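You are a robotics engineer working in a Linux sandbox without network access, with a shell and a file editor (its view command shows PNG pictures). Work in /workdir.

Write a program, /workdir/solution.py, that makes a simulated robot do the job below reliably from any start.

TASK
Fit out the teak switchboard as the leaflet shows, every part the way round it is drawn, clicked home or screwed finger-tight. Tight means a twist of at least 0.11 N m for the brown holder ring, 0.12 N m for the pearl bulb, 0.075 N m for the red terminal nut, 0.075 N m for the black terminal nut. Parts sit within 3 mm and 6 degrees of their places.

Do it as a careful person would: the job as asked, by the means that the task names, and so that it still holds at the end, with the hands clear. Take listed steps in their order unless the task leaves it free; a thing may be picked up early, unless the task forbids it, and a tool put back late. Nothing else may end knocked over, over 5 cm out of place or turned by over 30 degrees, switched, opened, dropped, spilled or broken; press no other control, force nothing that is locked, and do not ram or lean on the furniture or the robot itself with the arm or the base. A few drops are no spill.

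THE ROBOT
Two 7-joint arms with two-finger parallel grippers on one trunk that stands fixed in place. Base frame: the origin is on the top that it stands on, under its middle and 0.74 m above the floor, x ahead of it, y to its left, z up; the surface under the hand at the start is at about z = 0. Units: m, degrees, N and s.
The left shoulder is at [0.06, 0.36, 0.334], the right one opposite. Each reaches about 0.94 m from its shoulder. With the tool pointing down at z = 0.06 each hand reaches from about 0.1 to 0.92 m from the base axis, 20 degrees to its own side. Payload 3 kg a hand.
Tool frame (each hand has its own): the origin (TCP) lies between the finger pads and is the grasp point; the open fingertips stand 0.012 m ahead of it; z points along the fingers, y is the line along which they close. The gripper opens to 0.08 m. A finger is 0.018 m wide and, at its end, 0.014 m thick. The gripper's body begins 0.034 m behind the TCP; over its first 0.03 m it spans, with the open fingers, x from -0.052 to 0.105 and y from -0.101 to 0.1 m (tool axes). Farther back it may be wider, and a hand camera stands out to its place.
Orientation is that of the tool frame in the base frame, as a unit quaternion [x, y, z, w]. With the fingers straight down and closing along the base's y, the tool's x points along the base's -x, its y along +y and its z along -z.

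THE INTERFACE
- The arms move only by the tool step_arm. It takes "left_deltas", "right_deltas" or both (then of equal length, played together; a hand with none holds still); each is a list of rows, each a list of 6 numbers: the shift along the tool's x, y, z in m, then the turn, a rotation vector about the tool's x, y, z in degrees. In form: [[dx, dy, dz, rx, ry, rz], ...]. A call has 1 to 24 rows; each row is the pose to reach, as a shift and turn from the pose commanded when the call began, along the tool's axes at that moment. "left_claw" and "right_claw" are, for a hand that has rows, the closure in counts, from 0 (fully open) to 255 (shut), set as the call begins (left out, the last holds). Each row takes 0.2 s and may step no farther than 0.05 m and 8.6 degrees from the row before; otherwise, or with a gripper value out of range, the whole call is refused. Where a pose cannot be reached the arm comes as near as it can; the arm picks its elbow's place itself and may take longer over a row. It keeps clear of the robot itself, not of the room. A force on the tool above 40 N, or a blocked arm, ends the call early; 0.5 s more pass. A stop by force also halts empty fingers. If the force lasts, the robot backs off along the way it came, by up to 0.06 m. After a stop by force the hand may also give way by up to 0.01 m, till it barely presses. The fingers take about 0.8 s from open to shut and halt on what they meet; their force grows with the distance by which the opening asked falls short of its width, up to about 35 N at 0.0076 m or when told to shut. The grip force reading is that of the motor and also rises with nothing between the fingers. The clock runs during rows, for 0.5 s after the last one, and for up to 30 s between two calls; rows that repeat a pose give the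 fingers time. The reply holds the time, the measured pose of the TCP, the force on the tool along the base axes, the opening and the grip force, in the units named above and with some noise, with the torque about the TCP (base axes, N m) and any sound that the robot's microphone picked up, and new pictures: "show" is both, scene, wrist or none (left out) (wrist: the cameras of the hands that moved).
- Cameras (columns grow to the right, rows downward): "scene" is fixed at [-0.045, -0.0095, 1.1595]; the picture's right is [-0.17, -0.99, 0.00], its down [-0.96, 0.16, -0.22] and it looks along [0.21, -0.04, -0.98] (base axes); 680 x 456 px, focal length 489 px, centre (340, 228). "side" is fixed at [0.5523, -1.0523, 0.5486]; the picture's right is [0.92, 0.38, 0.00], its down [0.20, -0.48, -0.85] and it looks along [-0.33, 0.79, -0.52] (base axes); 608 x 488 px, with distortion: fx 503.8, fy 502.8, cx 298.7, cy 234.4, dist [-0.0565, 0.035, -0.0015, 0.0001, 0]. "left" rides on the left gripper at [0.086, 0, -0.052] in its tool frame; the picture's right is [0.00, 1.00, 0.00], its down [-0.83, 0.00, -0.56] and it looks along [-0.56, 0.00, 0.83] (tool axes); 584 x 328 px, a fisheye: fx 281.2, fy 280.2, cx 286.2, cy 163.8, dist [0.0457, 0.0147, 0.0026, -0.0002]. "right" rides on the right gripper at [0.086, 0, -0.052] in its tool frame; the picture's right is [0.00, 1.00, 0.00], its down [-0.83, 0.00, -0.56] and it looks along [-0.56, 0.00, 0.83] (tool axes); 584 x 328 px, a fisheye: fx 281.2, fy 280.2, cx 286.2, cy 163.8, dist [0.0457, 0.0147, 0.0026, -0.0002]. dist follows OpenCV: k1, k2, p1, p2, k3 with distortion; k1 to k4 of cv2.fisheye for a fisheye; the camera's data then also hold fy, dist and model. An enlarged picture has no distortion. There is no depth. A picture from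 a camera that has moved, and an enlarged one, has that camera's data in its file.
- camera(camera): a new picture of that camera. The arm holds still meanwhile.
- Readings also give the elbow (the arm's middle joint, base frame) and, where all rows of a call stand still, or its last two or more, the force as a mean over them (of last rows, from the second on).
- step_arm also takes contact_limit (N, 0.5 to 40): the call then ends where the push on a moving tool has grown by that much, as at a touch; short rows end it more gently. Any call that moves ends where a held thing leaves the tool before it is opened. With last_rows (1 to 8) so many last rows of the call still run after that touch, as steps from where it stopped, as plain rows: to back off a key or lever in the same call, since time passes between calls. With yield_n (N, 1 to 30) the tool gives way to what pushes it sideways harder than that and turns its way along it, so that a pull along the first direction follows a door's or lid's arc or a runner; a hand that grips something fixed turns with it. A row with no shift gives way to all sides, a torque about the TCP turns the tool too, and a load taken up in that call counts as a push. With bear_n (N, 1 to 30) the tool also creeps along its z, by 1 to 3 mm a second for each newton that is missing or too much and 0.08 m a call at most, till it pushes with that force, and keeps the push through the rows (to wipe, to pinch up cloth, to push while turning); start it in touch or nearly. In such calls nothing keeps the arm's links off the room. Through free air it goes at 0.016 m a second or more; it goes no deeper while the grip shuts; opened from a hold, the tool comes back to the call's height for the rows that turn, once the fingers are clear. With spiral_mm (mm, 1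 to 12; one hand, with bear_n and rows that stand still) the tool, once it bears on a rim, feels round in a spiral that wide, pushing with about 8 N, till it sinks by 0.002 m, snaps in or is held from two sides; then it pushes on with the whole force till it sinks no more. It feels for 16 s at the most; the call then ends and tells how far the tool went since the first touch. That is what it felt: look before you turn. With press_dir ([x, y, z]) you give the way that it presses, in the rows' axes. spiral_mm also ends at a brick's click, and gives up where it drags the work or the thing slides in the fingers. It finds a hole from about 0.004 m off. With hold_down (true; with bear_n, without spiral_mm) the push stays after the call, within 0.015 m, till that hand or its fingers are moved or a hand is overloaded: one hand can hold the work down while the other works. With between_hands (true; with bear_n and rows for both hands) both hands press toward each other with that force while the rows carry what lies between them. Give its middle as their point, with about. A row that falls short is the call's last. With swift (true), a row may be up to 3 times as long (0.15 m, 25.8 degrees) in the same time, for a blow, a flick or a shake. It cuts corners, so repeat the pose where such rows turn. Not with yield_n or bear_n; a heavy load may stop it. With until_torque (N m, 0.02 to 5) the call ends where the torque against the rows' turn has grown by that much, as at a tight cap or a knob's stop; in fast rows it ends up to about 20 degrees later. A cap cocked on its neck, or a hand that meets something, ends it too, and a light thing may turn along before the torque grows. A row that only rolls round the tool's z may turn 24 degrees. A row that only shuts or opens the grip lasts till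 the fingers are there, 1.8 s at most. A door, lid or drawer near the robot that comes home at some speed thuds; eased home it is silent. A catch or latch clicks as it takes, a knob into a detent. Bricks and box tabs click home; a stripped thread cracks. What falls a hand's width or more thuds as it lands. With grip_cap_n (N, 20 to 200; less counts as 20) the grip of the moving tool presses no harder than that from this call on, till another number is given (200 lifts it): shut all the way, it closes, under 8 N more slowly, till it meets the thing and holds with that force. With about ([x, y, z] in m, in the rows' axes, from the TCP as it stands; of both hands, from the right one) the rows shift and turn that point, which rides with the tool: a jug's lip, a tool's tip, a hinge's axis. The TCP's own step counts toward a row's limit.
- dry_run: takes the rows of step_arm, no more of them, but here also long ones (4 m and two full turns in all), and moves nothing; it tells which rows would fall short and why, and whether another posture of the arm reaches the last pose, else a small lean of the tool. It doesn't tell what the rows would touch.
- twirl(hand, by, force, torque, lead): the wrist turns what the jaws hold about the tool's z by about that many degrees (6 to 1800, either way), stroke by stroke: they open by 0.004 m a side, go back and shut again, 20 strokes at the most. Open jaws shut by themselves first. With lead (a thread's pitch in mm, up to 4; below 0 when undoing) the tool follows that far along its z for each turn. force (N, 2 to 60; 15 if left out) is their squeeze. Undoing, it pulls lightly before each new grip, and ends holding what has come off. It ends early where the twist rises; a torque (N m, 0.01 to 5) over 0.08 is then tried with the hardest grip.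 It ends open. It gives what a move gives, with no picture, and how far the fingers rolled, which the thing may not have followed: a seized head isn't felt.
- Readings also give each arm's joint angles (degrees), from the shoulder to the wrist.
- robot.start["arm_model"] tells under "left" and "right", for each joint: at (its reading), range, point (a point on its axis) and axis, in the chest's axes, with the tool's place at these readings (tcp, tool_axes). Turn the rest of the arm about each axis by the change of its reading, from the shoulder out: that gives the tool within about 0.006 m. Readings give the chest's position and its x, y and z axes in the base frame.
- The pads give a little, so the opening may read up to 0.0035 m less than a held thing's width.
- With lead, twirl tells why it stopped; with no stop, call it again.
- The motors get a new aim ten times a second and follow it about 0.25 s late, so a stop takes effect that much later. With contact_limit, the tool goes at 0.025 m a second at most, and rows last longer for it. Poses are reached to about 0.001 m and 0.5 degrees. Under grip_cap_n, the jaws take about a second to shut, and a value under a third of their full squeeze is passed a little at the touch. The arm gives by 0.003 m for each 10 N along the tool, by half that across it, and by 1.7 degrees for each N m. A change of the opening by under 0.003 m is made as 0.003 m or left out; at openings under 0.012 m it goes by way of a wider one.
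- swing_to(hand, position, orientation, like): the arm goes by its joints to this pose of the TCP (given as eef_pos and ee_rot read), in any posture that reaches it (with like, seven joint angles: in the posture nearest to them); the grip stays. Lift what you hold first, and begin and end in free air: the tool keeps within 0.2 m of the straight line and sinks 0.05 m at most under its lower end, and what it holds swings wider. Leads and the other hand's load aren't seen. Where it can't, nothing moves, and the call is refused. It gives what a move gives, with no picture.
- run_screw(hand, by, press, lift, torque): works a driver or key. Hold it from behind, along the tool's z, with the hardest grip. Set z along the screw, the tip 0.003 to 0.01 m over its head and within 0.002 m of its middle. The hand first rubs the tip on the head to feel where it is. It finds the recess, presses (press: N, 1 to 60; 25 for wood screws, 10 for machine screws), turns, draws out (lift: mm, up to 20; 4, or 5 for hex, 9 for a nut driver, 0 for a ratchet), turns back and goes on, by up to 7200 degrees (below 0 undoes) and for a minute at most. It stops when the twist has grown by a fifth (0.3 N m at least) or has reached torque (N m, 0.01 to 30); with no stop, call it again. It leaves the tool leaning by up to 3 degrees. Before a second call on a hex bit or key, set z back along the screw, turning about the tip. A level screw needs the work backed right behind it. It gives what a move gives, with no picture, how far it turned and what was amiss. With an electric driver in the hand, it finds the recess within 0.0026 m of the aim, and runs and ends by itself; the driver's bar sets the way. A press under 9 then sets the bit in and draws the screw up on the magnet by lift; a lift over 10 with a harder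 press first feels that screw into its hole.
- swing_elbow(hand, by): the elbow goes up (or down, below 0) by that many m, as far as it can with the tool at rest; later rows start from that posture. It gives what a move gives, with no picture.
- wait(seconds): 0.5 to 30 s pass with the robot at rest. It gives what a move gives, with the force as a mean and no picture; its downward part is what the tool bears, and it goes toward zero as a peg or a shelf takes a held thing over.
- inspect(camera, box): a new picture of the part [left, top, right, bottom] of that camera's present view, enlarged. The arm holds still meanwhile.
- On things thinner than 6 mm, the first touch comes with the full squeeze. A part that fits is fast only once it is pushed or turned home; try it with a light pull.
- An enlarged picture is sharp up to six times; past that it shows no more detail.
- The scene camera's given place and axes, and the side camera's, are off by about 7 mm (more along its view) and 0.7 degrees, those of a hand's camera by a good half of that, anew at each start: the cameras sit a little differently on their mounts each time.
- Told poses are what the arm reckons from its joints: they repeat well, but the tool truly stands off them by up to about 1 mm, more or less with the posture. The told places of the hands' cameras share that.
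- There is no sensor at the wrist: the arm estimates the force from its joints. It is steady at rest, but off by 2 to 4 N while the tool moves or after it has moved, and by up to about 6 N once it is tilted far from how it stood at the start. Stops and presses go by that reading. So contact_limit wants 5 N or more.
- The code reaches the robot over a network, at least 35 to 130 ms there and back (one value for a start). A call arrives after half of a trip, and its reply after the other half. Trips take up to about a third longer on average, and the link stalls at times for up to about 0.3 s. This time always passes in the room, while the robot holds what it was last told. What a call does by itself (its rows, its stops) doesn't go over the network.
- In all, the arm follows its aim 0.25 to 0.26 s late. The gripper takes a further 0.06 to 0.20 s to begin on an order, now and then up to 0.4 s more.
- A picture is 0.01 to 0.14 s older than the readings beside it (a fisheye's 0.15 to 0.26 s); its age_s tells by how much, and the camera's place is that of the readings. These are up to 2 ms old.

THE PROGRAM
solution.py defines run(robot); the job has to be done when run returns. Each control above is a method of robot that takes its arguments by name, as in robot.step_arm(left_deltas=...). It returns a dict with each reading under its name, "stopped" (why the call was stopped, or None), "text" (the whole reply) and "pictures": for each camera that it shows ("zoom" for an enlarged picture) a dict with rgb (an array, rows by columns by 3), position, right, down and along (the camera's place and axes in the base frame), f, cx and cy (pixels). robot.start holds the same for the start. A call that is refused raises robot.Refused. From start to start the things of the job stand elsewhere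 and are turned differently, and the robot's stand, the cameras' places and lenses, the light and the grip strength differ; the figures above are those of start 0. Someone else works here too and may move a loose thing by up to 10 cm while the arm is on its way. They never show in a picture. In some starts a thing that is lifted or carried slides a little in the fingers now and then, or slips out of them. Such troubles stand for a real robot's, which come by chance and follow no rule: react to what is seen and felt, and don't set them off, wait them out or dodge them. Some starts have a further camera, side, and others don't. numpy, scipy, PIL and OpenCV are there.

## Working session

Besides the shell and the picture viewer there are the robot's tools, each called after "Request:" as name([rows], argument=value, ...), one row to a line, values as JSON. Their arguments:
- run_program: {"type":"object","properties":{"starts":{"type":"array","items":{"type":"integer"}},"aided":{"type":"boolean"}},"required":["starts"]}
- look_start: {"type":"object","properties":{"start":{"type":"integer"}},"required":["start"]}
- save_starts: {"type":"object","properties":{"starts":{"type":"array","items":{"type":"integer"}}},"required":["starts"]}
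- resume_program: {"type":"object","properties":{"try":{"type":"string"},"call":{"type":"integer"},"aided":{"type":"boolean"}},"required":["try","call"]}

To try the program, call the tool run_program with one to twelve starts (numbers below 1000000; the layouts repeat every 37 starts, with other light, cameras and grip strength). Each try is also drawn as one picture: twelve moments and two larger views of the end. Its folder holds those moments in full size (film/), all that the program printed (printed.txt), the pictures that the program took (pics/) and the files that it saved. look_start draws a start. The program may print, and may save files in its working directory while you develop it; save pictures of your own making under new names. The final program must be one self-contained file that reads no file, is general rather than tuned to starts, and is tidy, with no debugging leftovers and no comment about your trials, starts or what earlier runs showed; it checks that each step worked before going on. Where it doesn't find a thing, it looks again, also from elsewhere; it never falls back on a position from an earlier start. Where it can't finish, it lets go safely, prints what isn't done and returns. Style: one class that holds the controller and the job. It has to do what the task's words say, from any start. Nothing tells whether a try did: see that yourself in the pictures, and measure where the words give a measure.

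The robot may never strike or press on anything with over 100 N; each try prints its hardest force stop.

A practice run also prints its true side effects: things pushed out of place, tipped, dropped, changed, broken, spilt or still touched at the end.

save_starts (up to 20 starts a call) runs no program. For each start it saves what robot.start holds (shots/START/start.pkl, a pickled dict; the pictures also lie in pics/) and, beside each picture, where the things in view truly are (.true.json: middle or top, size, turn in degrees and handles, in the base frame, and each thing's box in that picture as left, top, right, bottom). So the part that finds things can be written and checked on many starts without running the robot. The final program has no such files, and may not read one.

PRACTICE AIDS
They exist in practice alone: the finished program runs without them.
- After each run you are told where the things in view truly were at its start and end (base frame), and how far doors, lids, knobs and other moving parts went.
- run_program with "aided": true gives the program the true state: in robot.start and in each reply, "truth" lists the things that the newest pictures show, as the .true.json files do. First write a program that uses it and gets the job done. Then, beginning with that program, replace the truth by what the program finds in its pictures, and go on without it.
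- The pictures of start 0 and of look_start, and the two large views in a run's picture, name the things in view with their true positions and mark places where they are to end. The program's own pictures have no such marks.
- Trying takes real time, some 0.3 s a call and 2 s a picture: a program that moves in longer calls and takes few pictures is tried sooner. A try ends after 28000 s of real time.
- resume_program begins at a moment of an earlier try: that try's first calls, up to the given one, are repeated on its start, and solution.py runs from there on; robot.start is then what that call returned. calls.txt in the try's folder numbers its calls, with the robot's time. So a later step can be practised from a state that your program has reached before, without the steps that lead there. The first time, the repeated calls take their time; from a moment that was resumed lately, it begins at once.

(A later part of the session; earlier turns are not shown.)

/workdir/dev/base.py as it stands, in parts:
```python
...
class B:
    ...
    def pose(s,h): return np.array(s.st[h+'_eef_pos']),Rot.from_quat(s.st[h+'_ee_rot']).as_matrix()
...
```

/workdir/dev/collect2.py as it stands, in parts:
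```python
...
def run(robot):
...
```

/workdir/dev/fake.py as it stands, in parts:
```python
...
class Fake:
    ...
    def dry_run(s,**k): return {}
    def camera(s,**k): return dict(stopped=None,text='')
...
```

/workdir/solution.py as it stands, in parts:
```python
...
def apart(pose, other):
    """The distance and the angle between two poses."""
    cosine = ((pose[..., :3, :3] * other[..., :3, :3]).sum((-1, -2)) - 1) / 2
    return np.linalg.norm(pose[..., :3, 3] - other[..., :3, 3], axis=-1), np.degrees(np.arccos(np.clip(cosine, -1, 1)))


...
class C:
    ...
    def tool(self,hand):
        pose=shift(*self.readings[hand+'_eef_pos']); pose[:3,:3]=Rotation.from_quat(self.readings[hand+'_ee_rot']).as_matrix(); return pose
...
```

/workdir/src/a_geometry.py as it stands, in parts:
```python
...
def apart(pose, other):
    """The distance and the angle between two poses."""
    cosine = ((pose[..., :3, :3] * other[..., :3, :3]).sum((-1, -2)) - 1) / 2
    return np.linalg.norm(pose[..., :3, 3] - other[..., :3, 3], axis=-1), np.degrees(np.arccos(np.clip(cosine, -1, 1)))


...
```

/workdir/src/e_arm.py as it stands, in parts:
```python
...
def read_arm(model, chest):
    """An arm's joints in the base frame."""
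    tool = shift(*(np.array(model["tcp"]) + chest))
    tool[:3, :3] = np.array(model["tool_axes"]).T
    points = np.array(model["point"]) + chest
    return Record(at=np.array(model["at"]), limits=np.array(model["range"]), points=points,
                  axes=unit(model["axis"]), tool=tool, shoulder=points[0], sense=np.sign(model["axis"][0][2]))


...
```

```bash
cd /workdir && cat dev/collect2.py; cat dev/fake.py dev/world.py dev/t_board.py dev/ov.py dev/util.py mont.py
```

```text
import os, time, sys, pickle, signal, traceback
MOUNT = shift(0.086, 0, -0.052) @ turn(y=-34.25) @ turn(z=90)
HOVER=0.1
class Hitch(Exception): pass
class C:
    def __init__(self, robot):
        self.robot=robot; self.readings=robot.start; self.log=[]; self.truth={}
        self.arms={h:read_arm(robot.start['arm_model'][h],np.array(robot.start['chest position'])) for h in HANDS}
        relief=np.zeros(MAP_CELLS,np.float32)
        pile_up(relief,TRUNK,UPRIGHT)
        for a in self.arms.values(): pile_up(relief,ARM_FOOT,shift(*a.shoulder[:2]))
        self.relief=relief; self.layers=widen(relief)
    def call(self,control,**k):
        r=getattr(self.robot,control)(**k)
        if 'time_s' in r and 'left_eef_pos' in r: self.readings=r
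        if r['stopped'] or 'reach' in r['text']: print(control,r['stopped'],r['text'].split('\n')[-1][:200])
        return r
    def tool(self,hand):
        pose=shift(*self.readings[hand+'_eef_pos']); pose[:3,:3]=Rotation.from_quat(self.readings[hand+'_ee_rot']).as_matrix(); return pose
    def follow(self,hand,poses,**options):
        poses=[*poses,poses[-1],poses[-1]]
        for first in range(0,len(poses),23):
            back=inverse(self.tool(hand)); piece=poses[first:first+23]
            rows=[[*map(float,(back@p)[:3,3]),*map(float,rotation_vector(back@p))] for p in piece]
            r=self.call('step_arm',**{hand+'_deltas':rows},**options)
            if r['stopped']: return r
            if not close(self.tool(hand),piece[-1],.012,3): raise Hitch('short')
        return r
    def slide(self,hand,goal,stride=.04,**k): return self.follow(hand,paced(np.array([self.tool(hand),goal]),stride) or [goal],**k)
    def travel(self,hand,goal,floor=0):
        arm,start=self.arms[hand],self.tool(hand)
        for level in max(floor,min(start[2,3],goal[2,3]))+np.arange(0,.36,.03):
            ends=np.array([shift(z=max(0,level-p[2,3]))@p for p in(start,goal)])
            q0,_=solve_arm(arm,ends[0],self.readings[hand+'_joint angles']); q1,ok=solve_arm(arm,ends[1])
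            joints=q0+np.linspace(0,1,40)[:,None]*(q1-q0)
            way=forward(arm,joints)[0]; way[:,2,3]=np.linspace(*ends[:,2,3],40); way[[0,-1]]=ends
            pts=np.concatenate([arm_skin(arm,joints,way),carry_each(way,skin(fingers(.08),.012))],1)
            if ok[0] and headroom(self.layers,pts)[:,-1].min()>.025:
                r=self.follow(hand,paced(np.array([start,ends[0]]),.04)+paced(way,.044)+paced(np.array([ends[1],goal]),.04) or [goal])
                print(hand,goal[:3,3].round(2),q1[0].round(),self.readings[hand+'_joint angles'],self.readings['time_s']); return r
        raise Hitch('no way')
    def look(self,hand,point,radius,tag):
        lens=self.robot.start['pictures'][hand]
        ray=carry(inverse(self.tool(hand)@MOUNT),point)
        middle=np.array([lens['cx'],lens['cy']])+lens['f']*unit(ray[:2])*np.arccos(unit(ray)[2])
        half=lens['f']*np.arctan(radius/np.linalg.norm(ray))
        size=np.array(lens['rgb'].shape[1::-1]); middle=np.clip(middle,8,size-8); half=np.minimum(half,np.minimum(middle,size-middle))
        box=[int(b) for b in np.r_[middle-half,middle+half]]
        r=self.call('inspect',camera=hand,box=box); p=r['pictures']['zoom']
        self.log.append(dict(tag=tag,hand=hand,picture=p,truth=r.get('truth'),tool=self.tool(hand),opening=self.readings[hand+'_grip_width'],box=box))
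        return r
    def lookout(self,hand,azimuth,radius,tilt):
        arm=self.arms[hand]
        return shift(*arm.shoulder[:2],.38)@turn(z=np.sign(arm.shoulder[1])*azimuth)@shift(radius)@turn(y=tilt)@DOWN
    def ok(self,hand,T,opening=.08):
        q,ok=solve_arm(self.arms[hand],T)
        return ok[0] and slack(self.arms[hand],q)[0]>0 and headroom(self.layers,np.concatenate([arm_skin(self.arms[hand],q,T[None]),carry_each(T[None],skin(fingers(opening),.005))],1))[0,-1]>.008
    def claw(self,h,mm,**k):
        return self.call('step_arm',**{h+'_deltas':[[0]*6],h+'_claw':int(np.clip(round(255-mm*255/80.5),0,255))},**k)
LOOKOUTS=((-65,.33,26),(-42,.47,12),(-8,.47,12),(0,.33,26),(30,.47,12),(65,.33,26))
SIGHT=turn(y=-26)[:3,2]
NAMES={'red switch module':'red switch','white switch module':'white switch','green switch module':'green switch','speed regulator':'regulator','black regulator knob':'knob','three-pin outlet module':'outlet','yellow plug-in tester':'tester','orange pilot light':'orange pilot light','blue pilot light':'blue pilot light','porcelain fuse carrier':'fuse carrier','brown holder ring':'holder ring','pearl bulb':'bulb','red terminal nut':'red nut','black terminal nut':'black nut','grey test capacitor':'grey capacitor'}
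def vantage(point,distance,yaw,tilt):
    return shift(*point)@turn(z=yaw)@turn(y=tilt)@DOWN@shift(*-(MOUNT[:3,3]+distance*SIGHT))
def survey(c,n):
    c.travel('right',c.lookout('right',*LOOKOUTS[-1]),.36)
    truth={}
    B=pickle.load(open('/workdir/dev/boards.pkl','rb'))[n%37]; B=shift(*B[:2,3],BOARD_HEIGHT)@turn(z=-90)
    for h,order in(('left',LOOKOUTS),('right',LOOKOUTS[::-1])):
        for L in order:
            T=c.lookout(h,*L); c.travel(h,T,.36); r=c.look(h,carry(T,MOUNT[:3,3]+SIGHT),.6,'survey')
            for t in r['truth']: truth[t['name'],round(t['centre'][0],2)]=t
    pile_up(c.relief,BOARD.solids,B)
    for dx in(-.05,.05): pile_up(c.relief,LEAFLET.solids+[BEHIND_LEAFLET],B@shift(dx,.18,-.042))
    for t in truth.values(): pile_up(c.relief,[prism(None,0,t['centre'][2]*2000,50)],shift(*t['centre'][:2]))
    c.layers=widen(c.relief)
    things=list(truth.values()); rng=np.random.default_rng(n); rng.shuffle(things); things.sort(key=lambda t:not 2<t['tilt']<88)
    for h in('right','left'):
        d=B[:3,3]-c.arms[h].shoulder; az=np.degrees(np.arctan2(d[1],d[0]))
        for q7,tilt in((50,15),(-20,26),(-90,5),(-160,0)):
            T=vantage(B[:3,3],.27,az-c.arms[h].sense*q7,tilt)
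            if not c.ok(h,T): print('cal skip',h,q7); continue
            c.travel(h,T); c.look(h,B[:3,3],.15,'board')
        k=0
        for t in list(things):
            d=np.array(t['centre'])-c.arms[h].shoulder; az=np.degrees(np.arctan2(d[1],d[0]))
            if np.hypot(*d[:2])>.65: continue
            T=shift(*t['centre'][:2],max(.07,2*t['centre'][2]+.027))@turn(z=az-c.arms[h].sense*rng.uniform(-130,40))@DOWN
            if k<3 and c.ok(h,T) and c.ok(h,shift(z=.07)@T):
                k+=1; things.remove(t)
                c.travel(h,shift(z=.07)@T); c.look(h,t['centre'],.18,'wide '+NAMES[t['name']]); c.look(h,t['centre'],.05,'hover '+NAMES[t['name']])
                c.slide(h,T,.02); c.look(h,t['centre'],.045,'low '+NAMES[t['name']])
        c.travel(h,c.lookout(h,*LOOKOUTS[-1]))
    print(c.robot.dry_run(left_deltas=[[0,0,.1,0,0,0],[0.3,0,.1,0,0,0]]))
    c.call('camera',camera='scene')
def thread(c,n):
    BO=shift(0.3796,0.0705,BOARD_HEIGHT)@turn(z=-90)
    jobs={43:[('right','red terminal nut',12),('right','black terminal nut',12)],154:[('right','red terminal nut',12)],117:[('left','pearl bulb',50.8)],80:[('left','brown holder ring',12)]}[n]
    h=jobs[0][0]; o='left' if h=='right' else 'right'
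    c.travel(o,c.lookout(o,*LOOKOUTS[-1]),.36)
    def tell(r): print(' | '.join(l for l in r['text'].split('\n') if not any(w in l for w in('elbow','chest','ee_rot',o+'_','mean','gripper_force'))))
    def tr(name):
        r=c.look(h,carry(c.tool(h),(0,0,.03)),.06,name); return [t for t in r['truth'] if t['name']==name]
    P={'red terminal nut':(0.522,-0.275),'black terminal nut':(0.3287,-0.328),'pearl bulb':(0.298,0.248),'brown holder ring':(0.284,0.49)}
    for h,name,height in jobs:
        kind=NAMES[name]; w=SHAPES[kind].holds[0].width/MM; xy=P[name]
        def pick(T):
            c.travel(h,shift(z=.1)@T,.2); c.claw(h,w+14); c.slide(h,shift(z=.03)@T); c.slide(h,T,.01,contact_limit=10); c.claw(h,0); print('grip',c.readings[h+'_grip_width']); c.slide(h,shift(z=.1)@T)
        if h=='left':
            d=np.array(xy)-c.arms[h].shoulder[:2]; az=np.degrees(np.arctan2(d[1],d[0]))
            G=shift(z=height*MM+(.002 if 'ring' in name else 0))@turn(y=20)@DOWN@shift(z=-PAD_AHEAD)
            pick(shift(*xy)@turn(z=az)@G)
            xy=(0.4696,0.4005) if 'bulb' in name else(0.39,0.36)
            T=shift(*xy)@turn(z=0)@G; c.travel(h,shift(z=.04)@T,.15); tell(c.slide(h,shift(z=-.004)@T,.005,contact_limit=6)); c.claw(h,w+14); c.slide(h,shift(z=.1)@T)
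            t=tr(name); print(t); xy=t[0]['centre'][:2]
        G=shift(z=height*MM+PAD_AHEAD)@DOWN
        pick(shift(*xy)@G)
        st=[x for x in SEATS if x.kind==kind][0]
        T=shift(*(BO@st.pose)[:3,3])@turn(z=90 if h=='right' else -90)@G
        c.travel(h,shift(z=st.depth+.005)@T,.2); c.slide(h,shift(z=st.depth+.004)@T); tr(name)
        tell(c.slide(h,T,.004,contact_limit=6)); print(tr(name))
        ladder={43:[.12,.12],154:[.06,.08,.11,.15,.2,.26,.33,.42,.55],117:[.08,.12,.16,.2,.26,.33,.42,.55,.7],80:[.08,.12,.16,.2,.26,.33,.42,.55,.7]}[n]
        lead={'bulb':3.6,'holder ring':2.0}.get(kind,0.8)
        for tq in ladder:
            for i in range(3):
                r=c.call('twirl',hand=h,by=1440 if tq==ladder[0] else 90,force=15,torque=tq,lead=lead); print('TQ',tq); tell(r); print([(t['centre'],t['yaw'],t['tilt']) for t in tr(name)])
                if r['stopped'] or tq!=ladder[0]: break
            if 'crack' in r['text']: break
        c.slide(h,shift(z=.1)@c.tool(h)); tr(name)

def row(c,h,p):
    d=inverse(c.tool(h))@p; return [*map(float,d[:3,3]),*map(float,rotation_vector(d))]
def probe(c,n):
    mode={100:'other',101:'own',102:'trunk',103:'trunk'}[n]; rng=np.random.default_rng(n); h='left'
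    c.travel('right',c.lookout('right',*LOOKOUTS[-1]),.36); c.call('camera',camera='scene')
    centre={'other':(.06,-.36),'own':(.06,.36),'trunk':(0,0)}[mode]
    for q7 in((0,) if mode=='own' else(20,-110)):
        c.travel(h,shift(*{'other':(.36,-.12),'own':(.46,.36),'trunk':(.36,0)}[mode],.2)@turn(z={'other':-60,'own':0,'trunk':-60}[mode]+q7)@turn(y=30*(mode=='own'))@DOWN,.36)
        t0=time.time()
        for k in range(400):
            if time.time()-t0>(200 if mode=='own' else 100): break
            phi=rng.uniform(*{'other':(-20,110),'own':(-70,70),'trunk':(-70,70)}[mode]); z=rng.uniform(.02,.14)
            P=[shift(*centre,z)@turn(z=phi)@shift(r)@turn(z=-phi) for r in(.33,.04)]
            d=(P[0]+P[1])[:3,3]/2-c.arms[h].shoulder; az=np.degrees(np.arctan2(d[1],d[0]))
            R=turn(z=az+rng.uniform(-45,45))@turn(y=rng.uniform(20,65)) if mode=='own' else turn(z=az+q7+rng.uniform(-65,65))@turn(y=rng.uniform(-35,55)*(rng.random()<.4))
            P=[p@R@DOWN for p in P]
            r=c.robot.dry_run(left_deltas=[row(c,h,p) for p in P]); c.log.append((P,r['text']))
def grab(c,h,name,near,height,across,yaw=None):
    t=dict(centre=near,yaw=0)
    for i in range(3):
        d=np.array(t['centre'])-c.arms[h].shoulder; az=np.degrees(np.arctan2(d[1],d[0]))+c.arms[h].sense*45
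        T=shift(*t['centre'][:2],height+PAD_AHEAD)@turn(z=az+wrap(t['yaw']+across-90-az,180))@DOWN
        if not c.ok(h,shift(z=.1)@T): return None
        c.travel(h,shift(z=.1)@T); r=c.look(h,t['centre'],.2,'x')
        t=min([u for u in r['truth'] if u['name']==name] or [t],key=lambda u:np.linalg.norm(np.subtract(u['centre'],near)))
    c.slide(h,shift(z=.04)@T); r=c.slide(h,T,.004,contact_limit=8); c.claw(h,0); c.slide(h,shift(z=.1)@T); c.look(h,carry(c.tool(h),(0,0,.015)),.045,'held '+NAMES[name])
    return T
def ring(c,n):
    h='left'; c.travel('right',c.lookout('right',*LOOKOUTS[-1]),.36); c.travel(h,c.lookout(h,0,.36,0),.36)
    grab(c,h,'brown holder ring',(0.414,0.399,.008),.012,90); print('grip',c.readings[h+'_grip_width'])
    def tell(r): print(' | '.join(l for l in r['text'].split('\n') if not any(w in l for w in('elbow','chest','ee_rot','right_','mean','gripper_force','joint','torque:'))))
    def tr():
        r=c.look(h,carry(c.tool(h),(0,0,.03)),.06,'ring'); print([(t['centre'],t['yaw'],t['tilt']) for t in r['truth'] if 'ring' in t['name']])
    T=shift(*carry(BO32,(-.012,.036,.015)))@turn(z=-90)@DOWN
    c.travel(h,shift(z=.04)@T,.2); c.slide(h,shift(z=.038)@T); tr(); tell(c.slide(h,shift(z=.006)@T,.003,contact_limit=6)); tr()
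    for tq in(.2,.2,.2,.2,.3,.45):
        r=c.call('twirl',hand=h,by=1440 if tq==.2 else 90,force=15,torque=tq,lead=2); print('TQ',tq); tell(r); tr()
    c.slide(h,shift(z=.1)@c.tool(h)); tr()
def drops(c,n):
    rng=np.random.default_rng(n); truth={}
    B=pickle.load(open('/workdir/dev/boards.pkl','rb'))[n%37]; B=shift(*B[:2,3],BOARD_HEIGHT)@turn(z=-90)
    c.travel('right',c.lookout('right',*LOOKOUTS[-1]),.36); c.travel('left',c.lookout('left',*LOOKOUTS[-1]),.36)
    things=c.call('camera',camera='scene')['truth']; rng.shuffle(things)
    pile_up(c.relief,BOARD.solids,B)
    for dx in(-.05,.05): pile_up(c.relief,LEAFLET.solids+[BEHIND_LEAFLET],B@shift(dx,.18,-.042))
    for t in things: pile_up(c.relief,[prism(None,0,t['centre'][2]*2000,50)],shift(*t['centre'][:2]))
    c.layers=widen(c.relief)
    for h in HANDS:
        k=0
        for t in things:
            d=np.array(t['centre'])-c.arms[h].shoulder; b=carry(inverse(B),t['centre'])
            if k>=4 or 'tester' in t['name'] or not .31<np.hypot(*d[:2])<.6 or d[1]*np.sign(c.arms[h].shoulder[1])<-.36 or t['centre'][0]<.17 or (abs(b[0])<.22 and abs(b[1])<.14) or b[1]>.14: continue
            hold=SHAPES[NAMES[t['name']]].holds[0]; c.claw(h,hold.width/MM+20)
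            T=grab(c,h,t['name'],t['centre'],hold.height+.0015,hold.across or 0)
            if T is None: continue
            k+=1; w=c.readings[h+'_grip_width']; c.slide(h,shift(z=.11)@T@turn(*rng.uniform(-20,20,2))); r=c.claw(h,80); c.call('wait',seconds=1.5)
            print('DROP',t['name'],w,T[:2,3],[(u['centre'],u['tilt']) for u in c.look(h,T[:3,3],.25,'dropped')['truth'] if u['name']==t['name']])
        c.travel(h,c.lookout(h,*LOOKOUTS[-1]))
    for h in HANDS:
        for L in LOOKOUTS:
            T=c.lookout(h,*L); c.travel(h,T,.36); r=c.look(h,carry(T,MOUNT[:3,3]+SIGHT),.6,'survey')
def run(robot):
    n=int(os.getcwd().split('start')[-1])
    out=sys.stdout; sys.stdout=open('log.txt','w',buffering=1)
    c=C(robot); t0=time.time(); call=c.call
    def guarded(*a,**k):
        if time.time()-t0>480: raise Hitch('watchdog')
        return call(*a,**k)
    c.call=guarded
    try: (probe if n in(100,101,102,103) else ring if n==32 else drops)(c,n)
    except Exception: traceback.print_exc(file=sys.stdout)
    finally:
        pickle.dump(c.log,open('log.pkl','wb')); print('real',time.time()-t0); sys.stdout=out
# kinematic stand-in for a smoke test
import pickle,numpy as np
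from scipy.spatial.transform import Rotation as R
class Fake:
    class Refused(Exception): pass
    def __init__(s,n):
        import json
        s.start=pickle.load(open(f'/workdir/shots/{n%37}/start.pkl','rb')); s.st=dict(s.start); s.st['text']=''
        s.truth=json.load(open(f'/workdir/shots/{n%37}/pics/000_scene.true.json'))['things']
    def step_arm(s,**k):
        for h in('left','right'):
            rows=k.get(h+'_deltas')
            if rows:
                rows=np.array([[0]*6]+rows); assert len(rows)<=25
                assert np.linalg.norm(np.diff(rows[:,:3],axis=0),axis=1).max()<=.05
                r=R.from_rotvec(rows[:,3:],degrees=True); assert np.degrees((r[:-1].inv()*r[1:]).magnitude()).max()<=8.6
                r0=R.from_quat(s.st[h+'_ee_rot']); s.st=dict(s.st)
                s.st[h+'_eef_pos']=list(s.st[h+'_eef_pos']+r0.apply(rows[-1,:3])); s.st[h+'_ee_rot']=list((r0*r[-1]).as_quat()); s.st['time_s']+=.2*len(rows)+.5
        return s.st
    def twirl(s,**k): return s.st
    def dry_run(s,**k): return {}
    def camera(s,**k): return dict(stopped=None,text='')
    def inspect(s,camera,box):
        assert 0<=box[0]<box[2]<=584 and 0<=box[1]<box[3]<=328,box
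        return dict(stopped=None,text='',pictures={'zoom':None},truth=s.truth)
import sys,pickle,time,glob,os; sys.path[:0]=['/workdir/dev','/workdir']
from mont import mont
for f in sorted(glob.glob('/workdir/src/*.py')): exec(compile(open(f).read(),f,'exec'))
exec(open('/workdir/dev/ov.py').read())
np.set_printoptions(suppress=True,linewidth=160)
def views_of(run):
    V=[]
    for l in pickle.load(open(f'/workdir/runs/{run}/log.pkl','rb')):
        v=make_view(l['picture']); v.tag=l['tag']; v.hand=l['hand']; v.truth=l['truth']; v.opening=l['opening']; V.append(v)
    return V
exec(open('/workdir/dev/world.py').read())
for s in (32,3,23,13,10,22,0,1):
    V=views_of(f'011_start{s}'); t=time.time()
    B,sp=find_board([v for v in V if v.tag=='survey']); print(s,B[:3,3].round(4),heading(B).round(1),round(sp,2),round(time.time()-t,1))
    for h in HANDS:
        W=[v for v in V if v.hand==h and v.tag in('survey','board') and glimpse(v,B[:3,3])[1]]; t=time.time()
        b,e,sp=calibrate(W,B); print('  ',h,len(W),(b[:3,3]*1e3).round(1),heading(b).round(2),(e[:3,3]*1e3).round(1),rotation_vector(e).round(2),round(sp,2),round(time.time()-t,1))
def draw(v,items,scale=1.0,sp=3*MM):
    im=cv2.resize(np.clip(v.rgb,0,255).astype('u1'),None,fx=scale,fy=scale,interpolation=cv2.INTER_CUBIC)
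    for F,P in items:
        _,px,_=outline(v,F,inverse(v.pose)@P,sp)
        for q in (px+.5)*scale-.5: cv2.circle(im,tuple((q*16).astype(int)),9,(255,0,255),-1,cv2.LINE_AA,4)
    return im[:,:,::-1].copy()
def vis(solids):
    import copy
    s=[copy.copy(b) for b in solids]
    for b in s: b.colour='c'
    return shape(s)
import json, cv2, numpy as np, glob, pickle
def load(f):
    p=json.load(open(f[:-4]+'.json'))
    for k in ('position','right','down','along','dist'):
        if k in p: p[k]=np.array(p[k],float)
    p['rgb']=cv2.imread(f)[:,:,::-1].copy()
    return p
import sys, cv2, numpy as np
def mont(files,cols,out,scale=1.0,labels=None):
    ims=[cv2.imread(f) if isinstance(f,str) else f for f in files]
    ims=[cv2.resize(i,None,fx=scale,fy=scale,interpolation=cv2.INTER_AREA if scale<1 else cv2.INTER_CUBIC) for i in ims]
    h=max(i.shape[0] for i in ims); w=max(i.shape[1] for i in ims)
    rows=(len(ims)+cols-1)//cols
    M=np.zeros((rows*h,cols*w,3),np.uint8)
    for k,i in enumerate(ims):
        M[k//cols*h:k//cols*h+i.shape[0],k%cols*w:k%cols*w+i.shape[1]]=i
        if labels: cv2.putText(M,str(labels[k]),(k%cols*w+3,k//cols*h+14),0,0.5,(0,255,255),1)
    cv2.imwrite(out,M)
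if __name__=='__main__':
    mont(sys.argv[4:],int(sys.argv[2]),sys.argv[1],float(sys.argv[3]),[f.split('/')[-1][:-4] for f in sys.argv[4:]])
```

View /workdir/start0/pics/000_scene.png

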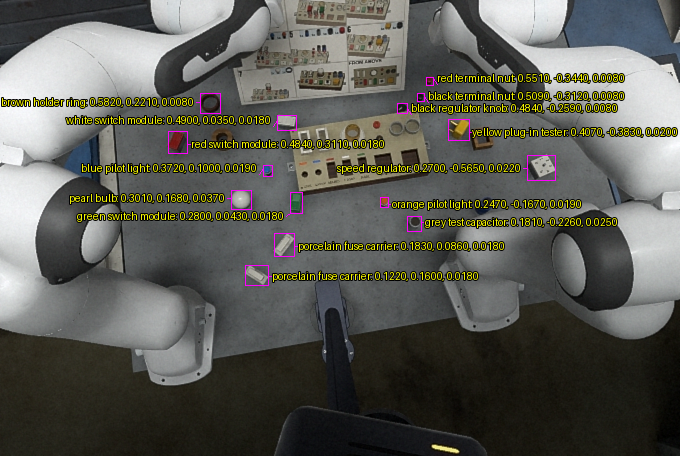

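```bash
cd /workdir && sed -i 's/^HOVER=0.1/HOVER=0.1\nBO32=shift(0.380,-0.080,BOARD_HEIGHT)@turn(z=-90)/' dev/collect2.py && cat src/a_geometry.py src/b_shapes.py src/e_arm.py src/f_room.py dev/collect2.py > solution.py && python - <<'E'
import re
s=open('dev/fake.py').read()
s=s.replace("def dry_run(s,**k): return {}","def dry_run(s,**k): return {'text':''}\n    def wait(s,**k): return s.st").replace("def camera(s,**k): return dict(stopped=None,text='')","def camera(s,**k): return dict(stopped=None,text='',truth=list(s.truth))")
open('dev/fake.py','w').write(s)
E
for n in 32 100 101 102 5; do mkdir -p /tmp/f/x_start$n; (cd /tmp/f/x_start$n; python -c "
import sys; sys.path[:0]=['/workdir','/workdir/dev']
import solution,fake
solution.run(fake.Fake($n))"; echo == $n; tail -n 4 log.txt | cut -c1-250); done; cat dev/layouts.py; ls v | head -80
```

```text
== 32

[([0.414, 0.399, 0.008], 86.0, 0)]
[([0.414, 0.399, 0.008], 86.0, 0)]
real 0.2204117774963379
== 100
right [ 0.2  -0.66  0.38] [-65. -23.   0. 133.  -0.  96.  -0.] [-5.0, -18.7, 0.8, 148.5, 0.3, 50.2, -4.5] 3.7
left [ 0.36 -0.12  0.2 ] [ 58.   2.   0. 112.   0.  66.  18.] [29.3, 7.3, 3.9, 107.4, -0.5, 65.2, 33.3] 7.0
left [ 0.36 -0.12  0.2 ] [  58.    2.    0.  112.    0.   66. -112.] [29.3, 7.3, 3.9, 107.4, -0.5, 65.2, 33.3] 14.0
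real 0.3099329471588135
== 101
right [ 0.2  -0.66  0.38] [-65. -23.   0. 133.  -0.  96.  -0.] [14.2, -0.5, 4.6, 120.3, 0.0, 60.2, 18.5] 4.5
left [0.46 0.36 0.2 ] [ -0.  -7.   0. 120.  -0.  97.  -0.] [4.8, -13.2, 6.5, 128.9, 1.6, 64.2, 10.4] 7.2
real 0.16395211219787598
== 102
right [ 0.2  -0.66  0.38] [-65. -23.   0. 133.  -0.  96.  -0.] [15.2, -5.5, 5.1, 125.3, 0.6, 60.2, 20.0] 4.300000000000001
left [0.36 0.   0.2 ] [ 50. -15.   0. 131.  -0.  64.  10.] [3.6, -1.4, 2.7, 114.7, 0.1, 66.6, 6.3] 8.200000000000001
left [0.36 0.   0.2 ] [  50.  -15.    0.  131.   -0.   64. -120.] [3.6, -1.4, 2.7, 114.7, 0.1, 66.6, 6.3] 15.200000000000003
real 0.2885725498199463
== 5
    r=R.from_rotvec(rows[:,3:],degrees=True); assert np.degrees((r[:-1].inv()*r[1:]).magnitude()).max()<=8.6
                                                     ^^^^^^^^^^^^^^^^^^^^^^^^^^^^^^^^^^^^^^^^^^^^^^^^^^^^^^^
AssertionError
real 0.9441070556640625
import sys; sys.path[:0]=['dev','.']
from util import *; from mont import mont
exec(open('src/a_geometry.py').read()); exec(open('src/c_edges.py').read())
holes=[section(0,320,160)]+[section(0,16.2,at=(x,-40)) for x in(-141,-108)]+[section(0,21.6,41.6,at=(x,-40)) for x in(-75,-37,1)]+[section(0,41.6,41.6,at=(x,-40)) for x in(52,118)]
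form=shape([prism(None,-40,0,320,160)],[mark(None,h) for h in holes])
out={};ims=[]
for s in range(40):
    v=make_view(load(f'shots/{s}/pics/000_scene.png'))
    c=0.004
    X,Y=np.meshgrid(np.arange(0,0.8,c),np.arange(-.6,.6,c))
    px=project(v,carry(inverse(v.pose),np.stack([X,Y,0*X+.041],-1))); im=sample(v.rgb,px)
    be=(np.minimum(im[...,0],im[...,1])-im[...,2])/(im.mean(2)+20); be=np.clip(be-np.median(be),0,.2).astype('f4')
    best=(-1e9,)
    for a in range(-180,180,3):
        t=np.full((101,101),-.3,'f4')
        for i,h in enumerate(holes): cv2.fillPoly(t,[((carry(turn(z=a),h)[:,:2]/c+50)*16).astype('i4')],1 if i==0 else -1.5,shift=4)
        m=cv2.filter2D(be,-1,t,borderType=cv2.BORDER_CONSTANT); k=np.unravel_index(m.argmax(),m.shape)
        best=max(best,(m.max(),a,X[k],Y[k]))
    B=shift(best[2],best[3],.041)@turn(z=best[1])
    n,sp=fit_edges([v],form,lambda n,v:inverse(v.pose)@B@shift(*n[:3])@turn(z=n[3]),[.01,.01,.01,2],[.008,.006,.004],3*MM)
    B2=B@shift(*n[:3])@turn(z=n[3]); out[s]=B2
    print(s,B2[:3,3].round(3),round(heading(B2)),round(sp,2),end=' | ')
    X,Y=np.meshgrid(np.arange(-.66,.66,.002),np.arange(.46,-.44,-.002))
    ims.append(sample(v.rgb,project(v,carry(inverse(v.pose)@B2,np.stack([X,Y,0*X-.041],-1))))[:,:,::-1])
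    ims[-1]*=100/np.median(ims[-1][300:360,200:460])
pickle.dump(out,open('dev/boards.pkl','wb'))
mont([np.clip(np.median(ims,0),0,255).astype('u1'),np.clip(np.mean(ims,0),0,255).astype('u1')],2,'v/a.png',1.4)
a.png
m1.png
```

```bash
cd /tmp/f/x_start5; tail -n 22 log.txt | cut -c1-220; python - <<'E'
import sys; sys.path[:0]=['/workdir','/workdir/dev']
import solution,fake,numpy as np
from scipy.spatial.transform import Rotation as R
f=fake.Fake(5); sa=f.step_arm
def s(**k):
    try: return sa(**k)
    except AssertionError:
        rows=np.array([[0]*6]+(k.get('left_deltas') or k['right_deltas'])); r=R.from_rotvec(rows[:,3:],degrees=True)
        print(np.degrees((r[:-1].inv()*r[1:]).magnitude()).round(1),file=sys.stderr); raise
f.step_arm=s
solution.run(f)
E
```

```text
Traceback (most recent call last):
  File "/workdir/solution.py", line 656, in run
    try: (probe if n in(100,101,102,103) else ring if n==32 else drops)(c,n)
         ~~~~~~~~~~~~~~~~~~~~~~~~~~~~~~~~~~~~~~~~~~~~~~~~~~~~~~~~~~~~~~^^^^^
  File "/workdir/solution.py", line 640, in drops
    T=grab(c,h,t['name'],t['centre'],hold.height+.0015,hold.across or 0)
  File "/workdir/solution.py", line 610, in grab
    c.travel(h,shift(z=.1)@T); r=c.look(h,t['centre'],.2,'x')
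    ~~~~~~~~^^^^^^^^^^^^^^^^^
  File "/workdir/solution.py", line 495, in travel
    r=self.follow(hand,paced(np.array([start,ends[0]]),.04)+paced(way,.044)+paced(np.array([ends[1],goal]),.04) or [goal])
  File "/workdir/solution.py", line 481, in follow
    r=self.call('step_arm',**{hand+'_deltas':rows},**options)
  File "/workdir/solution.py", line 654, in guarded
    return call(*a,**k)
  File "/workdir/solution.py", line 470, in call
    r=getattr(self.robot,control)(**k)
  File "/workdir/dev/fake.py", line 16, in step_arm
    r=R.from_rotvec(rows[:,3:],degrees=True); assert np.degrees((r[:-1].inv()*r[1:]).magnitude()).max()<=8.6
                                                     ^^^^^^^^^^^^^^^^^^^^^^^^^^^^^^^^^^^^^^^^^^^^^^^^^^^^^^^
AssertionError
real 0.9441070556640625[10.  0.  0.]
```

```bash
cd /tmp/f/x_start5; python - <<'E'
import sys; sys.path[:0]=['/workdir','/workdir/dev']
import solution as S,fake,numpy as np
p=S.paced
def q(poses,stride):
    o=p(poses,stride); O=np.array([poses[0]]+o+[poses[-1]]); a=S.apart(O[:-1],O[1:])[1]
    if a.max()>8.5 or a[-1]>1: print(len(poses),S.apart(poses[:-1],poses[1:])[1].round(1),a.round(1),file=sys.stderr)
    return o
S.paced=q
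fo=S.C.follow
def f(c,h,poses,**k):
    O=np.array([c.tool(h)]+poses); a=S.apart(O[:-1],O[1:])[1]; print(len(poses),a.max().round(1),file=sys.stderr,end='; ')
    return fo(c,h,poses,**k)
S.C.follow=f
S.run(fake.Fake(5))
E
tail -n 3 log.txt
```

```text
                                                     ^^^^^^^^^^^^^^^^^^^^^^^^^^^^^^^^^^^^^^^^^^^^^^^^^^^^^^^
AssertionError
real 0.937334537506103511 7.1; 20 5.0; 13 5.6; 5 6.2; 1 0.0; 2 0.0; 10 0.0; 3 0.0; 2 6.1; 9 6.8; 1 7.0; 1 0.0; 2 0.0; 10 0.0; 3 0.0; 3 6.4; 14 7.0; 10 7.2; 1 0.0; 2 0.0; 10 0.0; 3 0.0; 3 7.0; 11 6.9; 11 6.9; 1 0.0; 2 0.0; 10 0.0; 3 0.0; 1 4.3; 20 7.2; 21 7.5; 3 7.3; 1 0.0; 2 0.0; 10 0.0; 3 0.0; 3 6.3; 16 7.1; 40 [0.2 0.2 0.2 0.2 0.2 0.2 0.2 0.2 0.2 0.2 0.2 0.2 0.2 0.2 0.2 0.2 0.2 0.2
 0.2 0.2 0.2 0.2 0.2 0.2 0.2 0.2 0.2 0.2 0.2 0.2 0.2 0.2 0.2 0.2 0.2 0.2
 0.2 0.2 0.2] [10.  0.]
1 10.0; 
```

```bash
cd /workdir && python - <<'E'
s=open('src/a_geometry.py').read()
s=s.replace('''    cosine = ((pose[..., :3, :3] * other[..., :3, :3]).sum((-1, -2)) - 1) / 2
    return np.linalg.norm(pose[..., :3, 3] - other[..., :3, 3], axis=-1), np.degrees(np.arccos(np.clip(cosine, -1, 1)))''','''    difference = pose - other
    chord = np.linalg.norm(difference[..., :3, :3], axis=(-1, -2)) / np.sqrt(8)
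    return np.linalg.norm(difference[..., :3, 3], axis=-1), 2 * np.degrees(np.arcsin(np.minimum(chord, 1)))''')
open('src/a_geometry.py','w').write(s)
s=open('src/e_arm.py').read()
s=s.replace('tool[:3, :3] = np.array(model["tool_axes"]).T','tool[:3, :3] = Rotation.from_matrix(np.transpose(model["tool_axes"])).as_matrix()')
open('src/e_arm.py','w').write(s)
E
cat src/a_geometry.py src/b_shapes.py src/e_arm.py src/f_room.py dev/collect2.py > solution.py
for n in 32 100 5 7 8 9 11 12; do mkdir -p /tmp/f/x_start$n; (cd /tmp/f/x_start$n; python -c "
import sys; sys.path[:0]=['/workdir','/workdir/dev']
import solution,fake
solution.run(fake.Fake($n))"; echo == $n; grep -c DROP log.txt; grep DROP log.txt | cut -c5-25 | tr '\n' ' '; tail -n 2 log.txt | cut -c1-100); done
```

```text
== 32
0
[([0.414, 0.399, 0.008], 86.0, 0)]
real 0.20693373680114746
== 100
0
left [ 0.36 -0.12  0.2 ] [  58.    2.    0.  112.    0.   66. -112.] [29.3, 7.3, 3.9, 107.4, -0.5, 6
real 0.29120922088623047
== 5
7
 white switch module   porcelain fuse carri  green switch module   red switch module 0.  orange pilot light 0  speed regulator 0.08  grey test capacitor  right [ 0.2  -0.66  0.38] [-65. -23.   0. 133.  -0.  96.  -0.] [0.6, -31.4, -0.6, 147.6, -0.5, 63.8,
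real 1.5073645114898682
== 7
5
 speed regulator 0.08  blue pilot light 0.0  red switch module 0.  red terminal nut 0.0  grey test capacitor  right [ 0.2  -0.66  0.38] [-65. -23.   0. 133.  -0.  96.  -0.] [19.0, -11.7, 6.4, 128.2, 1.5, 63.5, 
real 1.2172999382019043
== 8
4
 red switch module 0.  orange pilot light 0  red terminal nut 0.0  black regulator knob right [ 0.2  -0.66  0.38] [-65. -23.   0. 133.  -0.  96.   0.] [6.6, -16.5, 7.1, 132.1, 2.3, 64.0, 1
real 1.0615863800048828
== 9
3
 porcelain fuse carri  porcelain fuse carri  pearl bulb 0.08 [0.4 right [ 0.2  -0.66  0.38] [-65. -23.   0. 133.  -0.  96.   0.] [24.0, 19.4, 5.7, 88.9, -2.0, 72.0, 2
real 1.0236551761627197
== 11
4
 brown holder ring 0.  black regulator knob  grey test capacitor   porcelain fuse carri right [ 0.2  -0.66  0.38] [-65. -23.  -0. 133.   0.  96.  -0.] [1.4, -12.9, 0.2, 133.5, 0.1, 59.4, 1
real 1.118661642074585
== 12
3
 orange pilot light 0  blue pilot light 0.0  porcelain fuse carri right [ 0.2  -0.66  0.38] [-65. -23.   0. 133.  -0.  96.  -0.] [6.8, 6.0, 4.9, 111.8, -0.6, 62.3, 11
real 1.0279700756072998
```

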